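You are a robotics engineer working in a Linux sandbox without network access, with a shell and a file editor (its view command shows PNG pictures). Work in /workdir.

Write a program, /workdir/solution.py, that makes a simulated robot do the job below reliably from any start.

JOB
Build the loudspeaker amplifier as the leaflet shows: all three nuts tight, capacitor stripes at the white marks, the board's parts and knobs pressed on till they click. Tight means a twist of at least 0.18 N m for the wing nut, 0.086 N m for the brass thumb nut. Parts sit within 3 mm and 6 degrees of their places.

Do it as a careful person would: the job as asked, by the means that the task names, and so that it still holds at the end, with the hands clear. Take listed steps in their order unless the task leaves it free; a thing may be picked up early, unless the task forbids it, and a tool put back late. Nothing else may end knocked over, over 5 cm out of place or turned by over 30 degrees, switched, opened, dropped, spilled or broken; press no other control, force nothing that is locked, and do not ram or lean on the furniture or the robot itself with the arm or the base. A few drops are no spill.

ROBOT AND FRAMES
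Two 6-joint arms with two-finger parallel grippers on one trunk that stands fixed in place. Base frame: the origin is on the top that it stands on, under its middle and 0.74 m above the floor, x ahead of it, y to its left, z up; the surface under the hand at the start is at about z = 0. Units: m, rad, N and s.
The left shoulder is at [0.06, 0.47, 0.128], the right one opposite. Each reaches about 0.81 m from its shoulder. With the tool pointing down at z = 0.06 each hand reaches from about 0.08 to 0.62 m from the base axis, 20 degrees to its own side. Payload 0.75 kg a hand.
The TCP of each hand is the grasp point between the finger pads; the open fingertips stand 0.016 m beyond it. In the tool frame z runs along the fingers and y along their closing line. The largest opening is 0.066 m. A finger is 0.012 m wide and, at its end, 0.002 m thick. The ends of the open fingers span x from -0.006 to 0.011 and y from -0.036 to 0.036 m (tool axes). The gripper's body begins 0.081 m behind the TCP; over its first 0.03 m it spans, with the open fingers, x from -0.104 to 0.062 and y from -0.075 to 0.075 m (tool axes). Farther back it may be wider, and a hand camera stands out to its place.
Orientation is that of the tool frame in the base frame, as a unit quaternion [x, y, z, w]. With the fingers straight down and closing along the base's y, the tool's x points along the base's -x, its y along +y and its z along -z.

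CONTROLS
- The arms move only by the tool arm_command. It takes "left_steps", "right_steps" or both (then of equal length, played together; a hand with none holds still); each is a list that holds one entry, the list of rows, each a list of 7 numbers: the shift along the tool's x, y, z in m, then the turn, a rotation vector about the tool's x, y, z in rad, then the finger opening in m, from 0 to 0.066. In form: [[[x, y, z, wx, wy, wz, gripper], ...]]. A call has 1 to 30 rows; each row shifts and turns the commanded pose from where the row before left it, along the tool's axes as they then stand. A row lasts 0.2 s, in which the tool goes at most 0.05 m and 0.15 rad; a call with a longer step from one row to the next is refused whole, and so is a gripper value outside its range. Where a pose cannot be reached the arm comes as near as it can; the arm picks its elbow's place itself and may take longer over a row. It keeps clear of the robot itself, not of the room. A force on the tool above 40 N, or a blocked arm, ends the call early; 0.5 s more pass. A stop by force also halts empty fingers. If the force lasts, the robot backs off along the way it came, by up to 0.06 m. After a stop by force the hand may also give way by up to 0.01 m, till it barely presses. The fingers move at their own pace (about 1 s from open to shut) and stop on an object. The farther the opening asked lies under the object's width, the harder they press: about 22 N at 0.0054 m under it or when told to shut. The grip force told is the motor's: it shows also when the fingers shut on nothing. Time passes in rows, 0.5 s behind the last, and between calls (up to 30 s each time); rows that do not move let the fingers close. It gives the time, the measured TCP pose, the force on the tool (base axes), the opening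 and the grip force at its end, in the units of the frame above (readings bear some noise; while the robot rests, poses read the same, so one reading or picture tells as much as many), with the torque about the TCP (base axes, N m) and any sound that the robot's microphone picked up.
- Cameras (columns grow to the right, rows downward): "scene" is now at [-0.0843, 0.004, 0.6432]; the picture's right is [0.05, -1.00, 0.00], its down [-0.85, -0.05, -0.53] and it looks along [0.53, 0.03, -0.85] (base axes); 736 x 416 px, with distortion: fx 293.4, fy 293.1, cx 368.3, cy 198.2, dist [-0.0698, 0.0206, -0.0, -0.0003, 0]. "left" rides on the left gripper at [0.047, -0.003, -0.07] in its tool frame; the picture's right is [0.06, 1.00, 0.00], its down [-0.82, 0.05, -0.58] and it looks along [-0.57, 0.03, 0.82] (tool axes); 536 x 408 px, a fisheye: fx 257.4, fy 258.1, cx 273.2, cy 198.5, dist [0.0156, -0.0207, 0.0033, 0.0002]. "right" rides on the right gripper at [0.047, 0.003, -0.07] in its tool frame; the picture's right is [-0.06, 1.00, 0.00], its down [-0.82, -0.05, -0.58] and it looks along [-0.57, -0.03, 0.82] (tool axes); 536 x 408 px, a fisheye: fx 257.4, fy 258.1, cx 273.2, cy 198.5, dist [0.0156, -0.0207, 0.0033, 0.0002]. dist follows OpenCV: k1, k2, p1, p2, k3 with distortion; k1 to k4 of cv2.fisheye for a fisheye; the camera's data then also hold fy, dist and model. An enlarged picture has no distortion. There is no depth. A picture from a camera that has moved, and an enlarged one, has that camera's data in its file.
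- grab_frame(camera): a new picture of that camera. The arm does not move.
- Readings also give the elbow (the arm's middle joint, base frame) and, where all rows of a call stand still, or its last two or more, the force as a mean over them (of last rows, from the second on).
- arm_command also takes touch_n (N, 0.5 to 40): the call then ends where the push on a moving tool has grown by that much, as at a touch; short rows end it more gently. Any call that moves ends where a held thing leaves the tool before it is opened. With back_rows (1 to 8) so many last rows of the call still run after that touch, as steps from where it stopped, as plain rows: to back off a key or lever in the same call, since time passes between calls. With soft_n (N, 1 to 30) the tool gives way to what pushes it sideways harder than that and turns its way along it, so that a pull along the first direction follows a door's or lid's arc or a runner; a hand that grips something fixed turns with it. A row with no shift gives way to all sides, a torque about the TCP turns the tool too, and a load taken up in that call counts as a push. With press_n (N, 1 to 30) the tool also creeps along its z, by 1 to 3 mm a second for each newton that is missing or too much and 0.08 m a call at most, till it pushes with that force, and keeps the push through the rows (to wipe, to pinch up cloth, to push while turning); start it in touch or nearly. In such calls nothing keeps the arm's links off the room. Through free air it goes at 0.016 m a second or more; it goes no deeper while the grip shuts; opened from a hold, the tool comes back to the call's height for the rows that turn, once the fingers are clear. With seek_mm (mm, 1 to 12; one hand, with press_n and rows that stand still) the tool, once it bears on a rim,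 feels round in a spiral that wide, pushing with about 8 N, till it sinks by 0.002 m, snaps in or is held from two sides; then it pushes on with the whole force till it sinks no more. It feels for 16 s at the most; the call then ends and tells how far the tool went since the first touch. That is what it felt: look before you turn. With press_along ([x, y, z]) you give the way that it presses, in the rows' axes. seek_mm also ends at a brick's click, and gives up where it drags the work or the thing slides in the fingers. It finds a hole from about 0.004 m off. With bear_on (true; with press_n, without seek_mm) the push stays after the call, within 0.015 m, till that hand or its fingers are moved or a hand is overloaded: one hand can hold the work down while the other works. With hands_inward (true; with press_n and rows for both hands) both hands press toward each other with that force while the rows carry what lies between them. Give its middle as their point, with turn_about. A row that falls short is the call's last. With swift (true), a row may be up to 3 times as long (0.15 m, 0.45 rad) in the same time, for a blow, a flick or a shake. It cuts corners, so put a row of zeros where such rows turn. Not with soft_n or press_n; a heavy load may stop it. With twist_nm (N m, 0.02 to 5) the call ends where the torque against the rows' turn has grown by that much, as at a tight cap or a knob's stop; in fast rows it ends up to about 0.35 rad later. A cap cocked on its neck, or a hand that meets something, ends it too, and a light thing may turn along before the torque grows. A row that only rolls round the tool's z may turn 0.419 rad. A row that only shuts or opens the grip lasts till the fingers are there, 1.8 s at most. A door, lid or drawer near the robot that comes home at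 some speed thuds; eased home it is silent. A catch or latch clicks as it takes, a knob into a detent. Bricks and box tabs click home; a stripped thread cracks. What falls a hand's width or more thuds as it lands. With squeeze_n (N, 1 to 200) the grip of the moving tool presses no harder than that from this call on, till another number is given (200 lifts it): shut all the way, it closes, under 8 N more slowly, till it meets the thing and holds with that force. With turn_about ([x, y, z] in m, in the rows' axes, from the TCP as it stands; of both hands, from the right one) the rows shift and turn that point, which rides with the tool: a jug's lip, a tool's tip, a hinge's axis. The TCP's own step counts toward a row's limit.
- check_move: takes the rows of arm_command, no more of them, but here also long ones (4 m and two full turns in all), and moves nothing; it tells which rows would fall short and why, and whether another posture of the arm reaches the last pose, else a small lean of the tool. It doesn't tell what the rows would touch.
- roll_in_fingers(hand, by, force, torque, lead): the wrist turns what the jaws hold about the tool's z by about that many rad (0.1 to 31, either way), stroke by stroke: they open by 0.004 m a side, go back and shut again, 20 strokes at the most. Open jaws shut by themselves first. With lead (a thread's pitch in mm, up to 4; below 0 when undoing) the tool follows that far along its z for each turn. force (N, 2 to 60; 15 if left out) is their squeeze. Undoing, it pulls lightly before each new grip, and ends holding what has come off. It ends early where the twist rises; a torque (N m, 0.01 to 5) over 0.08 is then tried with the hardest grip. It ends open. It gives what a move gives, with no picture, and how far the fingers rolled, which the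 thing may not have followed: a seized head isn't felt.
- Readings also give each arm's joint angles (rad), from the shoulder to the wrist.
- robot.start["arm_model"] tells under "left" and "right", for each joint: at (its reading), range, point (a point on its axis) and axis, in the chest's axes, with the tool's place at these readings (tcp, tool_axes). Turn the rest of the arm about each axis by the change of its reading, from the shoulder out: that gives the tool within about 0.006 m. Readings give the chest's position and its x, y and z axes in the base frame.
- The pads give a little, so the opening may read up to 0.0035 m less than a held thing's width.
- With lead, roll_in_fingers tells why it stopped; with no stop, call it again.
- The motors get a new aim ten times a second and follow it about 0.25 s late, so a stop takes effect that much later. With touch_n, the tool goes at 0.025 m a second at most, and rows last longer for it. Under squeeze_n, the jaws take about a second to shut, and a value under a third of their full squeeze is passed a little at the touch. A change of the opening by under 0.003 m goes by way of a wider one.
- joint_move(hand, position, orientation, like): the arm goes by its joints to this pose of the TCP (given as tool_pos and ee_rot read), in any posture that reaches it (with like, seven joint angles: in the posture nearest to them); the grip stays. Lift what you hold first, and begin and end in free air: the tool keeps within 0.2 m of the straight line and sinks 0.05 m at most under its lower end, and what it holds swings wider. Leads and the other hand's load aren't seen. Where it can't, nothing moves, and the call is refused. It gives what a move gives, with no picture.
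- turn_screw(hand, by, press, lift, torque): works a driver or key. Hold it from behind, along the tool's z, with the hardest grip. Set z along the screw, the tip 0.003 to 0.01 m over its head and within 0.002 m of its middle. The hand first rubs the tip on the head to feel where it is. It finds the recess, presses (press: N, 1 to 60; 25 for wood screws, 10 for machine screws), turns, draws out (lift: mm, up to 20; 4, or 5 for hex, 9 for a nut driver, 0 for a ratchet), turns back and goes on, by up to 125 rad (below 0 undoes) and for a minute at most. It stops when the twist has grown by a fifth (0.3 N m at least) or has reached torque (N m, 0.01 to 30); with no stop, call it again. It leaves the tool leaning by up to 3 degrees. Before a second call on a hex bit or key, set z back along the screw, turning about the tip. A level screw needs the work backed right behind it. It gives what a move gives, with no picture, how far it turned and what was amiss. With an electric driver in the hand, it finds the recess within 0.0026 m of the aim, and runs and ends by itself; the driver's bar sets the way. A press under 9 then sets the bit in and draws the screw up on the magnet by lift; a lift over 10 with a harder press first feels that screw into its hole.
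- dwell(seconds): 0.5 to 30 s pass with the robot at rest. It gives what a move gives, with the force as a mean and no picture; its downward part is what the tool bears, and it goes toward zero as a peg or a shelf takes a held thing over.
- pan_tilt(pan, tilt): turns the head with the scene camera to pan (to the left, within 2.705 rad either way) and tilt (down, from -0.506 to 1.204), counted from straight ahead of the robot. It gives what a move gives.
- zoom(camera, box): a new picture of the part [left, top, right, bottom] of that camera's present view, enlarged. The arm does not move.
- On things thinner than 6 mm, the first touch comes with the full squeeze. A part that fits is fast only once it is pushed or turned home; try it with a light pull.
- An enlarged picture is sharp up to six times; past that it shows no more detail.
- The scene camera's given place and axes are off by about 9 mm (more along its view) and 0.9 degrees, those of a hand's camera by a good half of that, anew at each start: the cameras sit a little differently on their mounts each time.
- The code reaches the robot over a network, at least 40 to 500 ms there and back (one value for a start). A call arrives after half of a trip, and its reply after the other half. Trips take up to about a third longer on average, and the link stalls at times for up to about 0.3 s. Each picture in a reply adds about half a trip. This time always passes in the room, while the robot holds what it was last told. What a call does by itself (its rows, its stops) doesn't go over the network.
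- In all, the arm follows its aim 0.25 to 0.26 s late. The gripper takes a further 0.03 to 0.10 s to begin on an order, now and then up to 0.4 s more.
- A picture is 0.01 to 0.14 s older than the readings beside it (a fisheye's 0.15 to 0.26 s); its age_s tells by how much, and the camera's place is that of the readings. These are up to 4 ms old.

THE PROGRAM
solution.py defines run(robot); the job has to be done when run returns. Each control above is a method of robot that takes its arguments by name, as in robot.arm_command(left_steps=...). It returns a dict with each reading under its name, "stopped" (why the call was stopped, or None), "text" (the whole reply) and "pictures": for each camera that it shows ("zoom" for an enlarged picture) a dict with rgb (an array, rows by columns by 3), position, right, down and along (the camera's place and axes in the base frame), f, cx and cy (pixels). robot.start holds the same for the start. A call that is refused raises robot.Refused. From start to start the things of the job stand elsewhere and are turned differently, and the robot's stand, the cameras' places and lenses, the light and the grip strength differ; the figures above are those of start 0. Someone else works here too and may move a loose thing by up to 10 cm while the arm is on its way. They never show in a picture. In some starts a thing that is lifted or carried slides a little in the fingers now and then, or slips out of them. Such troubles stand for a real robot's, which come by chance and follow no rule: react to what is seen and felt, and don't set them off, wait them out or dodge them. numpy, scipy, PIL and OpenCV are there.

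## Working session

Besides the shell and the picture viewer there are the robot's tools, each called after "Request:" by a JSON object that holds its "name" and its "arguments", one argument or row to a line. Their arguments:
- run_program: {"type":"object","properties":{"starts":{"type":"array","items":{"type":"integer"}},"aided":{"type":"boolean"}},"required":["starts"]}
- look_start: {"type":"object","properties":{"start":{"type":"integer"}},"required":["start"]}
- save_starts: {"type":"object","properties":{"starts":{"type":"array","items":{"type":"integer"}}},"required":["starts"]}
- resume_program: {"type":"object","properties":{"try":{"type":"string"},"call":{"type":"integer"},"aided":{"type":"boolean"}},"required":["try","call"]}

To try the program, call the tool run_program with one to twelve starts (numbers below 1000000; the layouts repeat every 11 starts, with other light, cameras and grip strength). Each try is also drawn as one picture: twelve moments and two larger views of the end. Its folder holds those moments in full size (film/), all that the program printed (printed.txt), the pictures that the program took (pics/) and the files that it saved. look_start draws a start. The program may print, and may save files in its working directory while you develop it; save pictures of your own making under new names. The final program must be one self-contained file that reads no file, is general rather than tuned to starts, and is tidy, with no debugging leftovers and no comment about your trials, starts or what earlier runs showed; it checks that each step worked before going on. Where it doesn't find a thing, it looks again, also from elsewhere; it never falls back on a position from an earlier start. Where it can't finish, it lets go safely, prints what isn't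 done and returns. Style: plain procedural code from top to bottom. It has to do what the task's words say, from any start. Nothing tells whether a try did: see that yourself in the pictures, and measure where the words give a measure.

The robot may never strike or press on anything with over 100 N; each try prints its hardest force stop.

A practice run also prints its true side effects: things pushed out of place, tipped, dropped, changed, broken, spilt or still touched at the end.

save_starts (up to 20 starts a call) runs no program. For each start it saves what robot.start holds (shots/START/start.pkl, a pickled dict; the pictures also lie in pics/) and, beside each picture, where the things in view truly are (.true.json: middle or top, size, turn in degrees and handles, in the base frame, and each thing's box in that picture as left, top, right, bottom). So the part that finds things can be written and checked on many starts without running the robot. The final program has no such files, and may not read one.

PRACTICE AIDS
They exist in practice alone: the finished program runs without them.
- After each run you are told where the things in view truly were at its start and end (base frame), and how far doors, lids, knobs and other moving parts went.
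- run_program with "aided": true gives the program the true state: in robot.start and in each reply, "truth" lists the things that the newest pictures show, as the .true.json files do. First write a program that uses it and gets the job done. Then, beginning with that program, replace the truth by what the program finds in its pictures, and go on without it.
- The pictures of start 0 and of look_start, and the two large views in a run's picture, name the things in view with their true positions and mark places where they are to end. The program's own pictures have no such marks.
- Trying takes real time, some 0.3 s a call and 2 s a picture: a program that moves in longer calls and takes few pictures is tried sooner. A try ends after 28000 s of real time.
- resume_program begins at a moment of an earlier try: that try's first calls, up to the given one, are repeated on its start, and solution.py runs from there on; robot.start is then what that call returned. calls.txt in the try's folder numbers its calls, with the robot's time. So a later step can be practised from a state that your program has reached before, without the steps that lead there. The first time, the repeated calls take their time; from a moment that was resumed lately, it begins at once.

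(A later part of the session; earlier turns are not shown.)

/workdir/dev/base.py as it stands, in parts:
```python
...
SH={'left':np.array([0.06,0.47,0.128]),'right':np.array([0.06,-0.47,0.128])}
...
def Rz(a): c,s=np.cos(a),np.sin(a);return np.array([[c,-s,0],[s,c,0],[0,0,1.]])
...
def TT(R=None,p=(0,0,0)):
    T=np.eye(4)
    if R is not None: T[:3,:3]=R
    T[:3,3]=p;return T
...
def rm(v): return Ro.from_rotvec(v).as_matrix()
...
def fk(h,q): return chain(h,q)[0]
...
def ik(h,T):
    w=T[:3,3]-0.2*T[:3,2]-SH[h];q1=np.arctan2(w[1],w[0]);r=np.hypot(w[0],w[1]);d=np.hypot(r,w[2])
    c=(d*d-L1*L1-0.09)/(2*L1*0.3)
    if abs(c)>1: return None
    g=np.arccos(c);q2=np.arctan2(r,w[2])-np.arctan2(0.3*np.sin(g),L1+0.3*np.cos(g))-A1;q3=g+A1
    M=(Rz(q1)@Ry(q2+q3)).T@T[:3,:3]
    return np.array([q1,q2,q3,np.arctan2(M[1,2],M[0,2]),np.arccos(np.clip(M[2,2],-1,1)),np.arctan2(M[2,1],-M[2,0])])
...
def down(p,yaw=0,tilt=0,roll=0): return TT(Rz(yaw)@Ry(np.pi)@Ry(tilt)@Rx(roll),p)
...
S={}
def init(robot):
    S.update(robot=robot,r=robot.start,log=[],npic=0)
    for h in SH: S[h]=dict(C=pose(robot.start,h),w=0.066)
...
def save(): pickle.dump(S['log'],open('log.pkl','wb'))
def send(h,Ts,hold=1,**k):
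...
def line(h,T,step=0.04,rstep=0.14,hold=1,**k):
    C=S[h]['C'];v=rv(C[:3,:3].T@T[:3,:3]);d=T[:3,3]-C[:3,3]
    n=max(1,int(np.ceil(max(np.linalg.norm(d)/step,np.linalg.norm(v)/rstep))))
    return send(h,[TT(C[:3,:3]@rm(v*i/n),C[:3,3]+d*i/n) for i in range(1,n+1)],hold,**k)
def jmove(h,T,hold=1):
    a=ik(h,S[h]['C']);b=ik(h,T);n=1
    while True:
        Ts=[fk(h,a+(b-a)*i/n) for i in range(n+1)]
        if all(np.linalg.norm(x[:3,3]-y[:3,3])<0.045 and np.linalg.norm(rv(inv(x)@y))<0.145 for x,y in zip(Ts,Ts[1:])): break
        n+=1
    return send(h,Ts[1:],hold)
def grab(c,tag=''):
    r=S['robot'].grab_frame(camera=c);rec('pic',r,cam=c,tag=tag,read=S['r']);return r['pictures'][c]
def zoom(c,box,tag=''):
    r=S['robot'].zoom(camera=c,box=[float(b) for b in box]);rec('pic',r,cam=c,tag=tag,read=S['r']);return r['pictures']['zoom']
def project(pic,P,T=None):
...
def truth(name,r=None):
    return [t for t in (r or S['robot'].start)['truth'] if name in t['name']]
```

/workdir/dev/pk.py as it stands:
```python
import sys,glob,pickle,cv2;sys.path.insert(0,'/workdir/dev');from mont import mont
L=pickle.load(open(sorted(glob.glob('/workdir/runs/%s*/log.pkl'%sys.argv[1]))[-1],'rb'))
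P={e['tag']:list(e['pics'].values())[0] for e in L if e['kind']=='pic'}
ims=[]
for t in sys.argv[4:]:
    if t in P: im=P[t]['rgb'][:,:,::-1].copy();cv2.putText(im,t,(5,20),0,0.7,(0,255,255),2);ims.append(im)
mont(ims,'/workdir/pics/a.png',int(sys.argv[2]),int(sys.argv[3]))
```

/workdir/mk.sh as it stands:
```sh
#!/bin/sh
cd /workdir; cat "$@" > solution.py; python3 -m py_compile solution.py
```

View /workdir/pics/a.png

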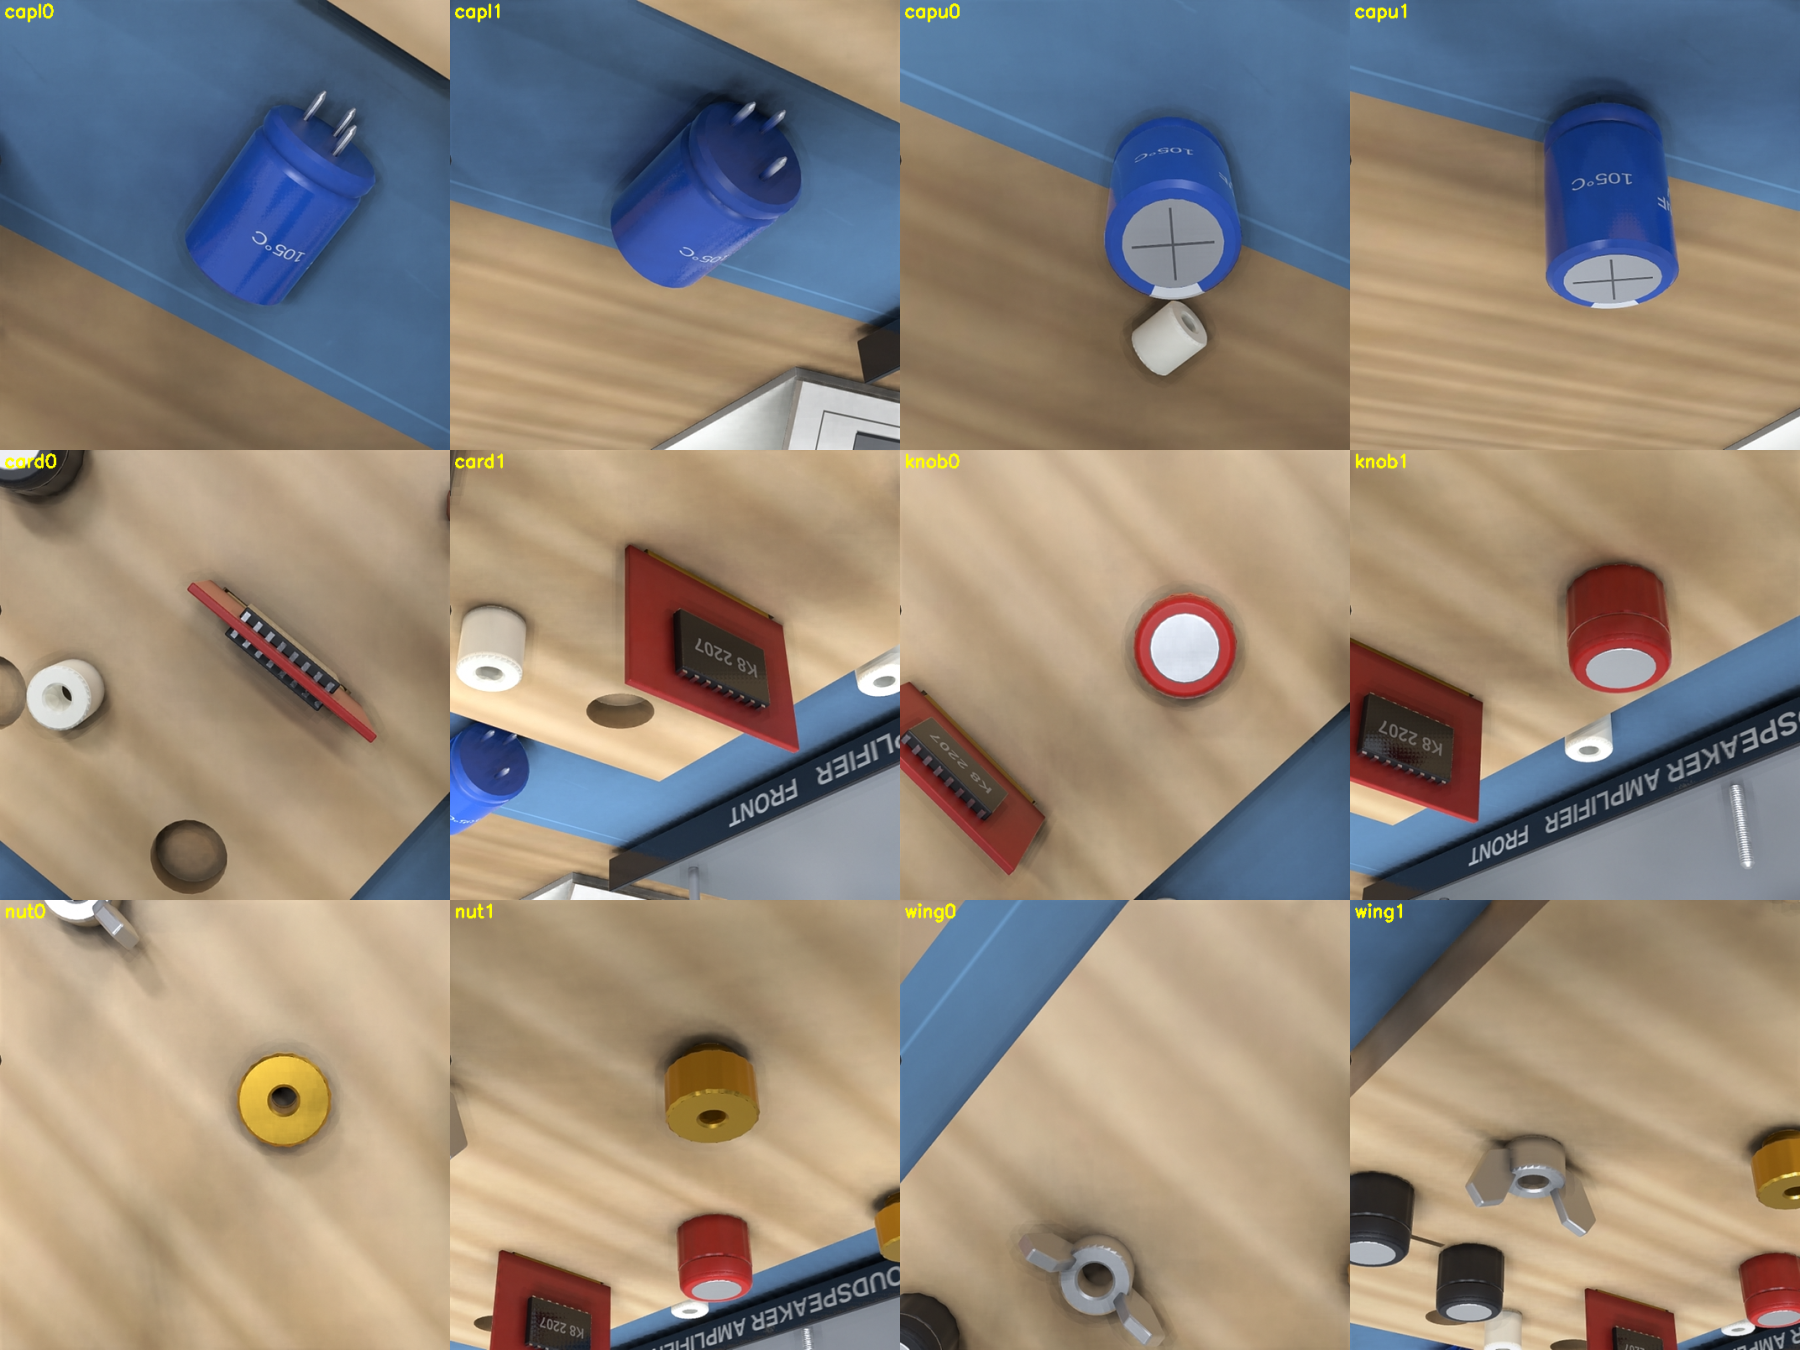

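```bash
cd /workdir && python3 dev/pk.py 009 4 1800 spacer1 fuse0 fuse1 sink1 sink0 bolt stud trafo disc pad relay fz0.03
```

```text
(no output)
```

View /workdir/pics/a.png

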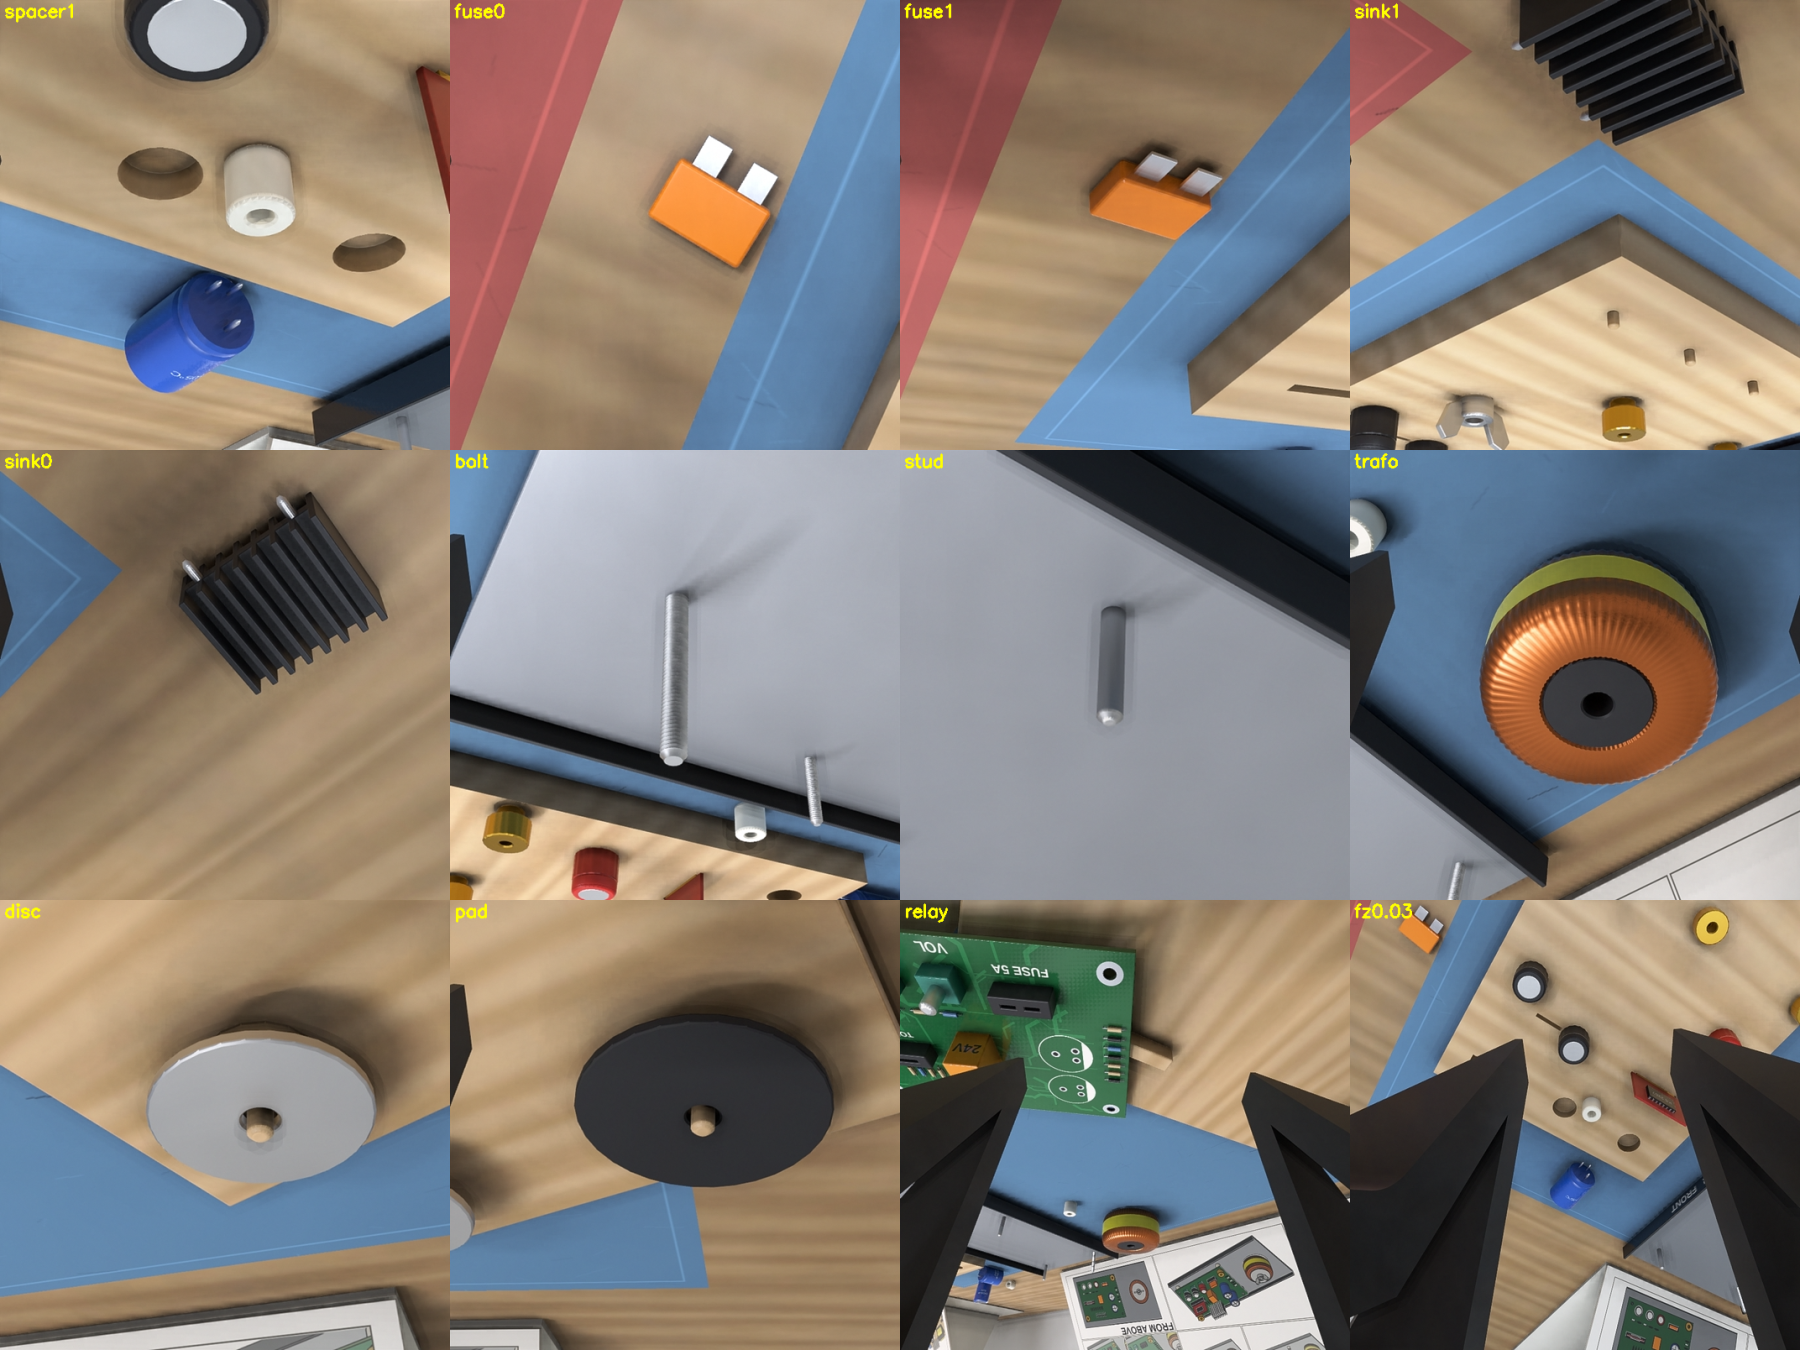

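```bash
cd /workdir && df -h . | tail -1 && mkdir -p src && cat > src/a_geometry.py <<'E'
"""Builds the loudspeaker amplifier from the loose parts on the bench.

Poses are 4x4 matrices in the base frame, in metres. Part drawings are in millimetres.
"""
import cv2
import numpy as np
from numpy.linalg import inv, norm

MM = 0.001
UP = np.array([0.0, 0.0, 1.0])


# ---------------------------------------------------------------- geometry

def rotation(vector):
    return cv2.Rodrigues(np.asarray(vector, float))[0]


def rotation_vector(pose):
    return cv2.Rodrigues(np.ascontiguousarray(pose[:3, :3]))[0].ravel()


def frame(turn=None, place=(0, 0, 0)):
    pose = np.eye(4)
    if turn is not None:
        pose[:3, :3] = turn[:3, :3]
    pose[:3, 3] = place
    return pose


def shift(x=0.0, y=0.0, z=0.0):
    return frame(None, (x, y, z))


def about_x(angle):
    c, s = np.cos(angle), np.sin(angle)
    return np.array([[1, 0, 0, 0], [0, c, -s, 0], [0, s, c, 0], [0, 0, 0, 1.0]])


def about_y(angle):
    c, s = np.cos(angle), np.sin(angle)
    return np.array([[c, 0, s, 0], [0, 1, 0, 0], [-s, 0, c, 0], [0, 0, 0, 1.0]])


def about_z(angle):
    c, s = np.cos(angle), np.sin(angle)
    return np.array([[c, -s, 0, 0], [s, c, 0, 0], [0, 0, 1, 0], [0, 0, 0, 1.0]])


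def moved(pose, points):
    return np.asarray(points, float) @ pose[:3, :3].T + pose[:3, 3]


def nudged(pose, twist):
    """The pose shifted by twist[:3] and turned about its own origin by twist[3:] (base axes)."""
    return frame(rotation(twist[3:]) @ pose[:3, :3], pose[:3, 3] + twist[:3])


def twist_between(start, end):
    return np.r_[end[:3, 3] - start[:3, 3], rotation_vector(end[:3, :3] @ start[:3, :3].T)]


def unit(vectors):
    return vectors / (norm(vectors, axis=-1, keepdims=True) + 1e-12)


def heading(pose):
    return np.arctan2(pose[1, 0], pose[0, 0])


def angle_between(a, b):
    return np.arccos(np.clip(unit(a) @ unit(b), -1, 1))


def wrapped(angle):
    return (angle + np.pi) % (2 * np.pi) - np.pi

E
cat > dev/c1.py <<'E'
def camrec(tag,h=None):
    S['log'][-1]['pics']={k:{a:b for a,b in v.items() if a!='rgb'} for k,v in S['log'][-1]['pics'].items()}
def run(robot):
    init(robot)
    rng=np.random.default_rng(int(abs(robot.start['left_ft_force'][0])*1000)+5)
    for h,s in(('left',1),('right',-1)):
        jmove(h,down([0.30,s*0.41,0.26],-s*0.2))
    S['r']=robot.pan_tilt(pan=0.0,tilt=1.0)
    sc=grab('scene','scene');camrec('')
    P=project(sc,[[x,y,0] for x in(-0.03,0.3,0.66) for y in(-0.42,0.58)])
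    lo=P.min(0);hi=P.max(0);print(lo.round(),hi.round())
    for j in range(4):
        for i in range(4):
            u=100+i*119;v=78+j*66
            zoom('scene',[u,v,u+736/6,v+416/6],'tile');camrec('')
    ch=truth('chassis')[0];bd=truth('board')[0]
    for h,s in(('left',1),('right',-1)):
        for w in(0.012,0.04,0.066):
            S[h]['w']=w;send(h,[],hold=5);zoom(h,[273-150,230-150,273+150,230+150],'finger');camrec('')
        n=0;Q=[]
        while len(Q)<16:
            t=bd if(h=='left' and len(Q)%2) else ch
            c=np.array(t['centre'])*[1,1,0]+Rz(np.radians(t['yaw']))@[rng.uniform(-.3,.3)*t['size'][0],0,0]
            v=c[:2]-SH[h][:2]
            R=Rz(np.arctan2(v[1],v[0]))@rm([rng.uniform(-.6,.6),rng.uniform(-.7,.3),0])@down([0,0,0],rng.uniform(-2.6,2.6))[:3,:3]
            d=rng.uniform(0.17,0.3)
            cam=c-R@np.array([-0.574,0,0.819])*d;T=TT(R,cam-R@[0.047,0,-0.07])
            q=ik(h,T)
            if q is None or q[2]<0.45 or q[4]<0.35 or q[4]>2.1 or abs(q[5])>2.8 or abs(q[3])>1.3 or q[1]<-0.4 or T[2,3]<0.115 or T[0,3]>0.42 or T[0,3]<0.12 or T[1,3]*s>0.42 or cam[2]<0.14 or (T@[-0.1,0,-0.1,1])[0]>0.5 or (T@[-0.1,0,-0.1,1])[2]<0.12: continue
            if np.hypot(*(T@[0,0,-0.12,1])[:2])<0.2: continue
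            Q.append((q[5],T))
        Q.sort(key=lambda a:a[0])
        for _,T in Q:
            a=ik(h,S[h]['C']);b=ik(h,T)
            low=min(fk(h,a+(b-a)*f)[2,3] for f in np.linspace(0,1,9))
            if low<0.105:
                U=T.copy();C=S[h]['C'].copy();U[2,3]+=0.05;C[2,3]+=0.05
                if ik(h,U) is None or ik(h,C) is None: continue
                line(h,C,hold=0);jmove(h,U,hold=0)
            jmove(h,T,hold=2)
            zoom(h,[273-170,180-170,273+170,180+170],'cal');camrec('')
        jmove(h,down([0.30,s*0.41,0.26],-s*0.2))
    S['log'].append(dict(kind='start',truth=robot.start['truth']))
    save()
E
./mk.sh dev/base.py dev/c1.py; ls runs/009_start0/pics | head -5; cat runs/009_start0/pics/$(ls runs/009_start0/pics | grep json | sed -n 3p)
```

```text
/dev/vda        252G  1.6G   80G   2% /
000_left.json
000_left.png
000_right.json
000_right.png
000_scene.json
{"position": [-0.0843, 0.004, 0.6432], "right": [0.0533, -0.9986, 0.0], "down": [-0.8463, -0.0452, -0.5309], "along": [0.5301, 0.0283, -0.8475], "f": 293.4, "cx": 368.3, "cy": 198.2, "fy": 293.1, "dist": [-0.0698, 0.0206, -0.0, -0.0003, 0], "model": "radial", "age_s": 0.031}
```

Request:
{"name": "run_program", "arguments": {
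  "starts": [22,23,24,25,26,27,28,29,30,31,32],
  "aided": true
}}

```text
start 22: the program ran to its end; ended at 131 s after 98 calls; force stops 0; side effects: none; picture: runs/010_start22/film.png
truly, at the start (base frame, m): amplifier chassis middle [0.375, -0.003, 0.028], turned -1.0 degrees; rubber pad middle [0.374, 0.428, 0.022], turned -67.0 degrees; ring transformer middle [0.454, 0.132, 0.015], turned 179.0 degrees; clamp disc middle [0.412, 0.34, 0.022], turned -67.0 degrees; green amplifier board middle [0.224, 0.225, 0.024], turned -133.0 degrees; white spacer middle [0.391, 0.108, 0.006], turned -73.0 degrees; white spacer middle [0.367, -0.101, 0.006], turned 85.0 degrees; white spacer middle [0.398, -0.182, 0.02], turned -150.0 degrees; white spacer middle [0.53, -0.193, 0.006], turned 69.0 degrees; wing nut middle [0.275, -0.247, 0.023], turned -90.0 degrees; brass thumb nut middle [0.278, -0.121, 0.021], turned -94.0 degrees; blue filter capacitor middle [0.465, -0.152, 0.011], turned 89.0 degrees; brass thumb nut middle [0.275, -0.195, 0.021], turned -90.0 degrees; blue filter capacitor middle [0.493, -0.21, 0.018], turned -150.0 degrees; black heat sink middle [0.163, -0.329, 0.007], turned -100.0 degrees; red tone card middle [0.365, -0.156, 0.025], turned -90.0 degrees
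truly, at the end (base frame, m): amplifier chassis middle [0.375, -0.003, 0.028], turned -1.0 degrees; rubber pad middle [0.374, 0.428, 0.022], turned -67.0 degrees; ring transformer middle [0.454, 0.132, 0.015], turned 179.0 degrees; clamp disc middle [0.412, 0.34, 0.022], turned -67.0 degrees; green amplifier board middle [0.224, 0.225, 0.024], turned -133.0 degrees; white spacer middle [0.391, 0.108, 0.006], turned -73.0 degrees; white spacer middle [0.367, -0.101, 0.006], turned 85.0 degrees; white spacer middle [0.398, -0.182, 0.02], turned -150.0 degrees; white spacer middle [0.53, -0.193, 0.006], turned 69.0 degrees; wing nut middle [0.275, -0.247, 0.023], turned -90.0 degrees; brass thumb nut middle [0.278, -0.121, 0.021], turned -94.0 degrees; blue filter capacitor middle [0.465, -0.152, 0.011], turned 89.0 degrees; brass thumb nut middle [0.275, -0.195, 0.021], turned -90.0 degrees; blue filter capacitor middle [0.493, -0.21, 0.018], turned -150.0 degrees; black heat sink middle [0.163, -0.329, 0.007], turned -100.0 degrees; red tone card middle [0.365, -0.156, 0.025], turned -90.0 degrees
[ 58. 105.] [596. 363.]

start 23: the program ran to its end; ended at 130 s after 99 calls; force stops 0; side effects: none; picture: runs/010_start23/film.png
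truly, at the start (base frame, m): amplifier chassis middle [0.202, 0.058, 0.028], turned -90.0 degrees; rubber pad middle [0.442, 0.38, 0.022], turned -102.0 degrees; ring transformer middle [0.343, 0.262, 0.023], turned -5.0 degrees; clamp disc middle [0.422, 0.286, 0.022], turned -102.0 degrees; green amplifier board middle [0.263, 0.37, 0.029], turned -102.0 degrees; white spacer middle [0.14, -0.149, 0.006], turned 107.0 degrees; white spacer middle [0.149, -0.179, 0.006], turned 82.0 degrees; white spacer middle [0.401, -0.352, 0.006], turned 174.0 degrees; white spacer middle [0.374, 0.051, 0.006], turned -20.0 degrees; wing nut middle [0.25, -0.236, 0.023], turned -67.0 degrees; brass thumb nut middle [0.085, 0.0, 0.007], turned 147.0 degrees; blue filter capacitor middle [0.368, -0.037, 0.018], turned 150.0 degrees; brass thumb nut middle [0.292, -0.19, 0.021], turned -92.0 degrees; blue filter capacitor middle [0.427, -0.194, 0.026], turned -92.0 degrees; black heat sink middle [0.071, -0.24, 0.007], turned 126.0 degrees; red tone card middle [0.383, -0.153, 0.025], turned -92.0 degrees
truly, at the end (base frame, m): amplifier chassis middle [0.202, 0.058, 0.028], turned -90.0 degrees; rubber pad middle [0.442, 0.38, 0.022], turned -102.0 degrees; ring transformer middle [0.343, 0.262, 0.023], turned -5.0 degrees; clamp disc middle [0.422, 0.286, 0.022], turned -102.0 degrees; green amplifier board middle [0.263, 0.37, 0.029], turned -102.0 degrees; white spacer middle [0.14, -0.149, 0.006], turned 107.0 degrees; white spacer middle [0.149, -0.179, 0.006], turned 82.0 degrees; white spacer middle [0.401, -0.352, 0.006], turned 174.0 degrees; white spacer middle [0.374, 0.051, 0.006], turned -20.0 degrees; wing nut middle [0.25, -0.236, 0.023], turned -67.0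 degrees; brass thumb nut middle [0.085, 0.0, 0.007], turned 147.0 degrees; blue filter capacitor middle [0.368, -0.037, 0.018], turned 150.0 degrees; brass thumb nut middle [0.292, -0.19, 0.021], turned -92.0 degrees; blue filter capacitor middle [0.427, -0.194, 0.026], turned -92.0 degrees; black heat sink middle [0.071, -0.24, 0.007], turned 126.0 degrees; red tone card middle [0.383, -0.153, 0.025], turned -92.0 degrees
[ 53. 103.] [600. 365.]

start 24: the program ran to its end; ended at 107 s after 98 calls; force stops 0; side effects: none; picture: runs/010_start24/film.png
truly, at the start (base frame, m): amplifier chassis middle [0.301, -0.002, 0.028], turned 1.0 degrees; rubber pad middle [0.336, 0.305, 0.022], turned -101.0 degrees; ring transformer middle [0.552, 0.369, 0.015], turned 33.0 degrees; clamp disc middle [0.319, 0.21, 0.022], turned -101.0 degrees; green amplifier board middle [0.035, 0.245, 0.021], turned 42.0 degrees; white spacer middle [0.476, 0.131, 0.006], turned 47.0 degrees; white spacer middle [0.188, -0.331, 0.006], turned 179.0 degrees; white spacer middle [0.428, -0.161, 0.006], turned -103.0 degrees; white spacer middle [0.158, -0.213, 0.006], turned -32.0 degrees; wing nut middle [0.263, -0.263, 0.023], turned 69.0 degrees; brass thumb nut middle [0.239, -0.129, 0.021], turned 30.0 degrees; blue filter capacitor middle [0.475, -0.065, 0.018], turned -94.0 degrees; brass thumb nut middle [0.258, -0.19, 0.021], turned -88.0 degrees; blue filter capacitor middle [0.466, -0.22, 0.018], turned -43.0 degrees; black heat sink middle [0.351, -0.329, 0.007], turned 72.0 degrees; red tone card middle [0.346, -0.147, 0.025], turned -88.0 degrees
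truly, at the end (base frame, m): amplifier chassis middle [0.301, -0.002, 0.028], turned 1.0 degrees; rubber pad middle [0.336, 0.305, 0.022], turned -101.0 degrees; ring transformer middle [0.552, 0.369, 0.015], turned 33.0 degrees; clamp disc middle [0.319, 0.21, 0.022], turned -101.0 degrees; green amplifier board middle [0.035, 0.245, 0.021], turned 42.0 degrees; white spacer middle [0.476, 0.131, 0.006], turned 47.0 degrees; white spacer middle [0.188, -0.331, 0.006], turned 179.0 degrees; white spacer middle [0.428, -0.161, 0.006], turned -103.0 degrees; white spacer middle [0.158, -0.213, 0.006], turned -32.0 degrees; wing nut middle [0.263, -0.263, 0.023], turned 69.0 degrees; brass thumb nut middle [0.239, -0.129, 0.021], turned 30.0 degrees; blue filter capacitor middle [0.475, -0.065, 0.018], turned -94.0 degrees; brass thumb nut middle [0.258, -0.19, 0.021], turned -88.0 degrees; blue filter capacitor middle [0.466, -0.22, 0.018], turned -43.0 degrees; black heat sink middle [0.351, -0.329, 0.007], turned 72.0 degrees; red tone card middle [0.346, -0.147, 0.025], turned -88.0 degrees
[ 68. 108.] [589. 357.]

start 25: the program ran to its end; ended at 162 s after 98 calls; force stops 0; side effects: none; picture: runs/010_start25/film.png
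truly, at the start (base frame, m): amplifier chassis middle [0.305, 0.057, 0.028], turned -85.0 degrees; rubber pad middle [0.443, 0.358, 0.022], turned -90.0 degrees; ring transformer middle [0.585, 0.399, 0.015], turned 93.0 degrees; clamp disc middle [0.443, 0.262, 0.022], turned -90.0 degrees; green amplifier board middle [0.226, 0.304, 0.03], turned -107.0 degrees; white spacer middle [0.469, 0.025, 0.006], turned -175.0 degrees; white spacer middle [0.421, -0.031, 0.006], turned -16.0 degrees; white spacer middle [0.514, -0.327, 0.006], turned -118.0 degrees; white spacer middle [0.181, -0.047, 0.006], turned 84.0 degrees; wing nut middle [0.18, -0.274, 0.009], turned -180.0 degrees; brass thumb nut middle [0.093, -0.046, 0.007], turned -11.0 degrees; blue filter capacitor middle [0.41, -0.143, 0.026], turned -90.0 degrees; brass thumb nut middle [0.275, -0.184, 0.021], turned -22.0 degrees; blue filter capacitor middle [0.41, -0.195, 0.026], turned -90.0 degrees; black heat sink middle [0.123, -0.144, 0.007], turned 105.0 degrees; red tone card middle [0.365, -0.156, 0.025], turned -90.0 degrees
truly, at the end (base frame, m): amplifier chassis middle [0.305, 0.057, 0.028], turned -85.0 degrees; rubber pad middle [0.443, 0.358, 0.022], turned -90.0 degrees; ring transformer middle [0.585, 0.399, 0.015], turned 93.0 degrees; clamp disc middle [0.443, 0.262, 0.022], turned -90.0 degrees; green amplifier board middle [0.226, 0.304, 0.03], turned -107.0 degrees; white spacer middle [0.469, 0.025, 0.006], turned -175.0 degrees; white spacer middle [0.421, -0.031, 0.006], turned -16.0 degrees; white spacer middle [0.514, -0.327, 0.006], turned -118.0 degrees; white spacer middle [0.181, -0.047, 0.006], turned 84.0 degrees; wing nut middle [0.18, -0.274, 0.009], turned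 -180.0 degrees; brass thumb nut middle [0.093, -0.046, 0.007], turned -11.0 degrees; blue filter capacitor middle [0.41, -0.143, 0.026], turned -90.0 degrees; brass thumb nut middle [0.275, -0.184, 0.021], turned -22.0 degrees; blue filter capacitor middle [0.41, -0.195, 0.026], turned -90.0 degrees; black heat sink middle [0.123, -0.144, 0.007], turned 105.0 degrees; red tone card middle [0.365, -0.156, 0.025], turned -90.0 degrees
[ 83. 113.] [577. 349.]

start 26: the program ran to its end; ended at 109 s after 98 calls; force stops 0; side effects: none; picture: runs/010_start26/film.png
truly, at the start (base frame, m): amplifier chassis middle [0.291, 0.113, 0.028], turned -3.0 degrees; rubber pad middle [0.389, 0.364, 0.022], turned -88.0 degrees; ring transformer middle [0.321, 0.313, 0.023], turned -88.0 degrees; clamp disc middle [0.393, 0.268, 0.022], turned -88.0 degrees; green amplifier board middle [0.106, 0.276, 0.021], turned 4.0 degrees; white spacer middle [0.529, -0.141, 0.006], turned 31.0 degrees; white spacer middle [0.328, -0.273, 0.006], turned 37.0 degrees; white spacer middle [0.073, 0.078, 0.006], turned 83.0 degrees; white spacer middle [0.204, -0.007, 0.006], turned -67.0 degrees; wing nut middle [0.303, -0.205, 0.023], turned 117.0 degrees; brass thumb nut middle [0.231, -0.095, 0.021], turned -81.0 degrees; blue filter capacitor middle [0.475, -0.012, 0.018], turned -6.0 degrees; brass thumb nut middle [0.285, -0.165, 0.021], turned -23.0 degrees; blue filter capacitor middle [0.469, -0.09, 0.018], turned 163.0 degrees; black heat sink middle [0.116, -0.069, 0.007], turned 68.0 degrees; red tone card middle [0.365, -0.106, 0.025], turned -90.0 degrees
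truly, at the end (base frame, m): amplifier chassis middle [0.291, 0.113, 0.028], turned -3.0 degrees; rubber pad middle [0.389, 0.364, 0.022], turned -88.0 degrees; ring transformer middle [0.321, 0.313, 0.023], turned -88.0 degrees; clamp disc middle [0.393, 0.268, 0.022], turned -88.0 degrees; green amplifier board middle [0.106, 0.276, 0.021], turned 4.0 degrees; white spacer middle [0.529, -0.141, 0.006], turned 31.0 degrees; white spacer middle [0.328, -0.273, 0.006], turned 37.0 degrees; white spacer middle [0.073, 0.078, 0.006], turned 83.0 degrees; white spacer middle [0.204, -0.007, 0.006], turned -67.0 degrees; wing nut middle [0.303, -0.205, 0.023], turned 117.0 degrees; brass thumb nut middle [0.231, -0.095, 0.021], turned -81.0 degrees; blue filter capacitor middle [0.475, -0.012, 0.018], turned -6.0 degrees; brass thumb nut middle [0.285, -0.165, 0.021], turned -23.0 degrees; blue filter capacitor middle [0.469, -0.09, 0.018], turned 163.0 degrees; black heat sink middle [0.116, -0.069, 0.007], turned 68.0 degrees; red tone card middle [0.365, -0.106, 0.025], turned -90.0 degrees
[30. 95.] [617. 376.]

start 27: the program ran to its end; ended at 126 s after 98 calls; force stops 0; side effects: none; picture: runs/010_start27/film.png
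truly, at the start (base frame, m): amplifier chassis middle [0.289, 0.029, 0.028], turned 176.0 degrees; rubber pad middle [0.443, 0.356, 0.022], turned -90.0 degrees; ring transformer middle [0.562, 0.359, 0.015], turned -58.0 degrees; clamp disc middle [0.443, 0.26, 0.022], turned -90.0 degrees; green amplifier board middle [0.198, 0.218, 0.022], turned 53.0 degrees; white spacer middle [0.341, -0.191, 0.02], turned 120.0 degrees; white spacer middle [0.128, -0.299, 0.006], turned 126.0 degrees; white spacer middle [0.032, -0.102, 0.006], turned -148.0 degrees; white spacer middle [0.411, -0.193, 0.02], turned -44.0 degrees; wing nut middle [0.251, -0.286, 0.009], turned 64.0 degrees; brass thumb nut middle [0.265, -0.134, 0.021], turned -92.0 degrees; blue filter capacitor middle [0.4, -0.139, 0.026], turned -92.0 degrees; brass thumb nut middle [0.263, -0.186, 0.021], turned -92.0 degrees; blue filter capacitor middle [0.488, -0.058, 0.018], turned -70.0 degrees; black heat sink middle [0.416, -0.3, 0.007], turned 166.0 degrees; red tone card middle [0.354, -0.151, 0.025], turned -92.0 degrees
truly, at the end (base frame, m): amplifier chassis middle [0.289, 0.029, 0.028], turned 176.0 degrees; rubber pad middle [0.443, 0.356, 0.022], turned -90.0 degrees; ring transformer middle [0.562, 0.359, 0.015], turned -58.0 degrees; clamp disc middle [0.443, 0.26, 0.022], turned -90.0 degrees; green amplifier board middle [0.198, 0.218, 0.022], turned 53.0 degrees; white spacer middle [0.341, -0.191, 0.02], turned 120.0 degrees; white spacer middle [0.128, -0.299, 0.006], turned 126.0 degrees; white spacer middle [0.032, -0.102, 0.006], turned -148.0 degrees; white spacer middle [0.411, -0.193, 0.02], turned -44.0 degrees; wing nut middle [0.251, -0.286, 0.009], turned 64.0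 degrees; brass thumb nut middle [0.265, -0.134, 0.021], turned -92.0 degrees; blue filter capacitor middle [0.4, -0.139, 0.026], turned -92.0 degrees; brass thumb nut middle [0.263, -0.186, 0.021], turned -92.0 degrees; blue filter capacitor middle [0.488, -0.058, 0.018], turned -70.0 degrees; black heat sink middle [0.416, -0.3, 0.007], turned 166.0 degrees; red tone card middle [0.354, -0.151, 0.025], turned -92.0 degrees
[ 48. 101.] [604. 368.]

start 28: the program ran to its end; ended at 114 s after 100 calls; force stops 0; side effects: none; picture: runs/010_start28/film.png
truly, at the start (base frame, m): amplifier chassis middle [0.259, 0.022, 0.028], turned 3.0 degrees; rubber pad middle [0.416, 0.341, 0.022], turned -94.0 degrees; ring transformer middle [0.332, 0.361, 0.023], turned 167.0 degrees; clamp disc middle [0.409, 0.245, 0.022], turned -94.0 degrees; green amplifier board middle [0.199, 0.269, 0.029], turned 179.0 degrees; white spacer middle [0.145, 0.18, 0.006], turned 132.0 degrees; white spacer middle [0.19, -0.249, 0.006], turned -79.0 degrees; white spacer middle [0.127, -0.08, 0.006], turned -127.0 degrees; white spacer middle [0.16, -0.088, 0.006], turned -107.0 degrees; wing nut middle [0.249, -0.302, 0.009], turned -42.0 degrees; brass thumb nut middle [0.232, -0.125, 0.021], turned -172.0 degrees; blue filter capacitor middle [0.461, -0.119, 0.018], turned 13.0 degrees; brass thumb nut middle [0.275, -0.195, 0.021], turned -90.0 degrees; blue filter capacitor middle [0.486, -0.166, 0.018], turned -34.0 degrees; black heat sink middle [0.448, -0.03, 0.007], turned -141.0 degrees; red tone card middle [0.365, -0.156, 0.025], turned -90.0 degrees
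truly, at the end (base frame, m): amplifier chassis middle [0.259, 0.022, 0.028], turned 3.0 degrees; rubber pad middle [0.416, 0.341, 0.022], turned -94.0 degrees; ring transformer middle [0.332, 0.361, 0.023], turned 167.0 degrees; clamp disc middle [0.409, 0.245, 0.022], turned -94.0 degrees; green amplifier board middle [0.199, 0.269, 0.029], turned 179.0 degrees; white spacer middle [0.145, 0.18, 0.006], turned 132.0 degrees; white spacer middle [0.19, -0.249, 0.006], turned -79.0 degrees; white spacer middle [0.127, -0.08, 0.006], turned -127.0 degrees; white spacer middle [0.16, -0.088, 0.006], turned -107.0 degrees; wing nut middle [0.249, -0.302, 0.009], turned -42.0 degrees; brass thumb nut middle [0.232, -0.125, 0.021], turned -172.0 degrees; blue filter capacitor middle [0.461, -0.119, 0.018], turned 13.0 degrees; brass thumb nut middle [0.275, -0.195, 0.021], turned -90.0 degrees; blue filter capacitor middle [0.486, -0.166, 0.018], turned -34.0 degrees; black heat sink middle [0.448, -0.03, 0.007], turned -141.0 degrees; red tone card middle [0.365, -0.156, 0.025], turned -90.0 degrees
[-1. 86.] [639. 393.]

start 29: the program ran to its end; ended at 120 s after 100 calls; force stops 0; side effects: none; picture: runs/010_start29/film.png
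truly, at the start (base frame, m): amplifier chassis middle [0.275, 0.055, 0.028], turned -90.0 degrees; rubber pad middle [0.357, 0.417, 0.022], turned -70.0 degrees; ring transformer middle [0.438, 0.08, 0.015], turned 155.0 degrees; clamp disc middle [0.39, 0.326, 0.022], turned -70.0 degrees; green amplifier board middle [0.198, 0.29, 0.029], turned -87.0 degrees; white spacer middle [0.321, -0.196, 0.02], turned 130.0 degrees; white spacer middle [0.475, -0.001, 0.006], turned -112.0 degrees; white spacer middle [0.549, -0.235, 0.006], turned -129.0 degrees; white spacer middle [0.475, -0.263, 0.006], turned 145.0 degrees; wing nut middle [0.243, -0.297, 0.009], turned 77.0 degrees; brass thumb nut middle [0.125, -0.071, 0.007], turned -115.0 degrees; blue filter capacitor middle [0.432, -0.082, 0.011], turned -3.0 degrees; brass thumb nut middle [0.241, -0.187, 0.021], turned 163.0 degrees; blue filter capacitor middle [0.462, -0.194, 0.011], turned 89.0 degrees; black heat sink middle [0.085, -0.17, 0.007], turned -3.0 degrees; red tone card middle [0.365, -0.156, 0.025], turned -90.0 degrees
truly, at the end (base frame, m): amplifier chassis middle [0.275, 0.055, 0.028], turned -90.0 degrees; rubber pad middle [0.357, 0.417, 0.022], turned -70.0 degrees; ring transformer middle [0.438, 0.08, 0.015], turned 155.0 degrees; clamp disc middle [0.39, 0.326, 0.022], turned -70.0 degrees; green amplifier board middle [0.198, 0.29, 0.029], turned -87.0 degrees; white spacer middle [0.321, -0.196, 0.02], turned 130.0 degrees; white spacer middle [0.475, -0.001, 0.006], turned -112.0 degrees; white spacer middle [0.549, -0.235, 0.006], turned -129.0 degrees; white spacer middle [0.475, -0.263, 0.006], turned 145.0 degrees; wing nut middle [0.243, -0.297, 0.009], turned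 77.0 degrees; brass thumb nut middle [0.125, -0.071, 0.007], turned -115.0 degrees; blue filter capacitor middle [0.432, -0.082, 0.011], turned -3.0 degrees; brass thumb nut middle [0.241, -0.187, 0.021], turned 163.0 degrees; blue filter capacitor middle [0.462, -0.194, 0.011], turned 89.0 degrees; black heat sink middle [0.085, -0.17, 0.007], turned -3.0 degrees; red tone card middle [0.365, -0.156, 0.025], turned -90.0 degrees
[ 8. 90.] [632. 389.]
STOP stopped in row 7 (left hand): the arm was blocked (upper arm on something outside); the commanded po

start 30: the program ran to its end; ended at 149 s after 100 calls; force stops 0; side effects: none; picture: runs/010_start30/film.png
truly, at the start (base frame, m): amplifier chassis middle [0.28, 0.08, 0.028], turned 178.0 degrees; rubber pad middle [0.44, 0.335, 0.022], turned -92.0 degrees; ring transformer middle [0.409, 0.48, 0.015], turned 148.0 degrees; clamp disc middle [0.437, 0.239, 0.022], turned -92.0 degrees; green amplifier board middle [0.161, 0.309, 0.021], turned 52.0 degrees; white spacer middle [0.396, -0.141, 0.02], turned -76.0 degrees; white spacer middle [0.326, -0.233, 0.02], turned 19.0 degrees; white spacer middle [0.207, -0.306, 0.006], turned -156.0 degrees; white spacer middle [0.064, -0.244, 0.006], turned 103.0 degrees; wing nut middle [0.275, -0.247, 0.023], turned -90.0 degrees; brass thumb nut middle [0.228, -0.169, 0.021], turned 85.0 degrees; blue filter capacitor middle [0.458, -0.054, 0.018], turned 13.0 degrees; brass thumb nut middle [0.275, -0.195, 0.021], turned -90.0 degrees; blue filter capacitor middle [0.474, -0.195, 0.011], turned 91.0 degrees; black heat sink middle [0.117, -0.198, 0.007], turned -116.0 degrees; red tone card middle [0.365, -0.156, 0.025], turned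 -90.0 degrees
truly, at the end (base frame, m): amplifier chassis middle [0.28, 0.08, 0.028], turned 178.0 degrees; rubber pad middle [0.44, 0.335, 0.022], turned -92.0 degrees; ring transformer middle [0.409, 0.48, 0.015], turned 148.0 degrees; clamp disc middle [0.437, 0.239, 0.022], turned -92.0 degrees; green amplifier board middle [0.161, 0.309, 0.021], turned 52.0 degrees; white spacer middle [0.396, -0.141, 0.02], turned -76.0 degrees; white spacer middle [0.326, -0.233, 0.02], turned 19.0 degrees; white spacer middle [0.207, -0.306, 0.006], turned -156.0 degrees; white spacer middle [0.064, -0.244, 0.006], turned 103.0 degrees; wing nut middle [0.275, -0.247, 0.023], turned -90.0 degrees; brass thumb nut middle [0.228, -0.169, 0.021], turned 85.0 degrees; blue filter capacitor middle [0.458, -0.054, 0.018], turned 13.0 degrees; brass thumb nut middle [0.275, -0.195, 0.021], turned -90.0 degrees; blue filter capacitor middle [0.474, -0.195, 0.011], turned 91.0 degrees; black heat sink middle [0.117, -0.198, 0.007], turned -116.0 degrees; red tone card middle [0.365, -0.156, 0.025], turned -90.0 degrees
[20. 94.] [623. 382.]
STOP stopped in row 12 (left hand): the arm was blocked; the commanded pose is now the measured one

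start 31: the program ran to its end; ended at 150 s after 98 calls; force stops 0; side effects: none; picture: runs/010_start31/film.png
truly, at the start (base frame, m): amplifier chassis middle [0.288, 0.147, 0.028], turned -91.0 degrees; rubber pad middle [0.416, 0.519, 0.022], turned -82.0 degrees; ring transformer middle [0.608, 0.489, 0.015], turned -31.0 degrees; clamp disc middle [0.429, 0.424, 0.022], turned -82.0 degrees; green amplifier board middle [0.251, 0.449, 0.029], turned -82.0 degrees; white spacer middle [0.119, -0.17, 0.006], turned 27.0 degrees; white spacer middle [0.215, -0.036, 0.02], turned 89.0 degrees; white spacer middle [0.058, 0.066, 0.006], turned 73.0 degrees; white spacer middle [0.188, 0.187, 0.006], turned 55.0 degrees; wing nut middle [0.236, -0.243, 0.009], turned -150.0 degrees; brass thumb nut middle [0.234, -0.07, 0.021], turned -47.0 degrees; blue filter capacitor middle [0.41, -0.043, 0.026], turned -90.0 degrees; brass thumb nut middle [0.165, -0.099, 0.007], turned 66.0 degrees; blue filter capacitor middle [0.41, -0.095, 0.026], turned -90.0 degrees; black heat sink middle [0.446, 0.21, 0.007], turned -158.0 degrees; red tone card middle [0.365, -0.056, 0.025], turned -90.0 degrees
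truly, at the end (base frame, m): amplifier chassis middle [0.288, 0.147, 0.028], turned -91.0 degrees; rubber pad middle [0.416, 0.519, 0.022], turned -82.0 degrees; ring transformer middle [0.608, 0.489, 0.015], turned -31.0 degrees; clamp disc middle [0.429, 0.424, 0.022], turned -82.0 degrees; green amplifier board middle [0.251, 0.449, 0.029], turned -82.0 degrees; white spacer middle [0.119, -0.17, 0.006], turned 27.0 degrees; white spacer middle [0.215, -0.036, 0.02], turned 89.0 degrees; white spacer middle [0.058, 0.066, 0.006], turned 73.0 degrees; white spacer middle [0.188, 0.187, 0.006], turned 55.0 degrees; wing nut middle [0.236, -0.243, 0.009], turned -150.0 degrees; brass thumb nut middle [0.234, -0.07, 0.021], turned -47.0 degrees; blue filter capacitor middle [0.41, -0.043, 0.026], turned -90.0 degrees; brass thumb nut middle [0.165, -0.099, 0.007], turned 66.0 degrees; blue filter capacitor middle [0.41, -0.095, 0.026], turned -90.0 degrees; black heat sink middle [0.446, 0.21, 0.007], turned -158.0 degrees; red tone card middle [0.365, -0.056, 0.025], turned -90.0 degrees
[39. 98.] [610. 371.]

start 32: the program ran to its end; ended at 112 s after 100 calls; force stops 0; side effects: none; picture: runs/010_start32/film.png
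truly, at the start (base frame, m): amplifier chassis middle [0.298, 0.057, 0.028], turned -74.0 degrees; rubber pad middle [0.429, 0.387, 0.022], turned -88.0 degrees; ring transformer middle [0.561, 0.357, 0.015], turned 85.0 degrees; clamp disc middle [0.432, 0.291, 0.022], turned -88.0 degrees; green amplifier board middle [0.234, 0.313, 0.029], turned 13.0 degrees; white spacer middle [0.469, 0.066, 0.006], turned 12.0 degrees; white spacer middle [0.3, -0.31, 0.006], turned 63.0 degrees; white spacer middle [0.478, -0.087, 0.006], turned -156.0 degrees; white spacer middle [0.5, -0.27, 0.006], turned 140.0 degrees; wing nut middle [0.19, -0.297, 0.009], turned 127.0 degrees; brass thumb nut middle [0.08, -0.01, 0.007], turned -119.0 degrees; blue filter capacitor middle [0.41, -0.143, 0.026], turned -90.0 degrees; brass thumb nut middle [0.212, -0.164, 0.021], turned -61.0 degrees; blue filter capacitor middle [0.41, -0.195, 0.026], turned -90.0 degrees; black heat sink middle [0.144, -0.063, 0.007], turned -6.0 degrees; red tone card middle [0.365, -0.156, 0.025], turned -90.0 degrees
truly, at the end (base frame, m): amplifier chassis middle [0.298, 0.057, 0.028], turned -74.0 degrees; rubber pad middle [0.429, 0.387, 0.022], turned -88.0 degrees; ring transformer middle [0.561, 0.357, 0.015], turned 85.0 degrees; clamp disc middle [0.432, 0.291, 0.022], turned -88.0 degrees; green amplifier board middle [0.234, 0.313, 0.029], turned 13.0 degrees; white spacer middle [0.469, 0.066, 0.006], turned 12.0 degrees; white spacer middle [0.3, -0.31, 0.006], turned 63.0 degrees; white spacer middle [0.478, -0.087, 0.006], turned -156.0 degrees; white spacer middle [0.5, -0.27, 0.006], turned 140.0 degrees; wing nut middle [0.19, -0.297, 0.009], turned 127.0 degrees; brass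 thumb nut middle [0.08, -0.01, 0.007], turned -119.0 degrees; blue filter capacitor middle [0.41, -0.143, 0.026], turned -90.0 degrees; brass thumb nut middle [0.212, -0.164, 0.021], turned -61.0 degrees; blue filter capacitor middle [0.41, -0.195, 0.026], turned -90.0 degrees; black heat sink middle [0.144, -0.063, 0.007], turned -6.0 degrees; red tone card middle [0.365, -0.156, 0.025], turned -90.0 degrees
[24. 95.] [620. 380.]
```

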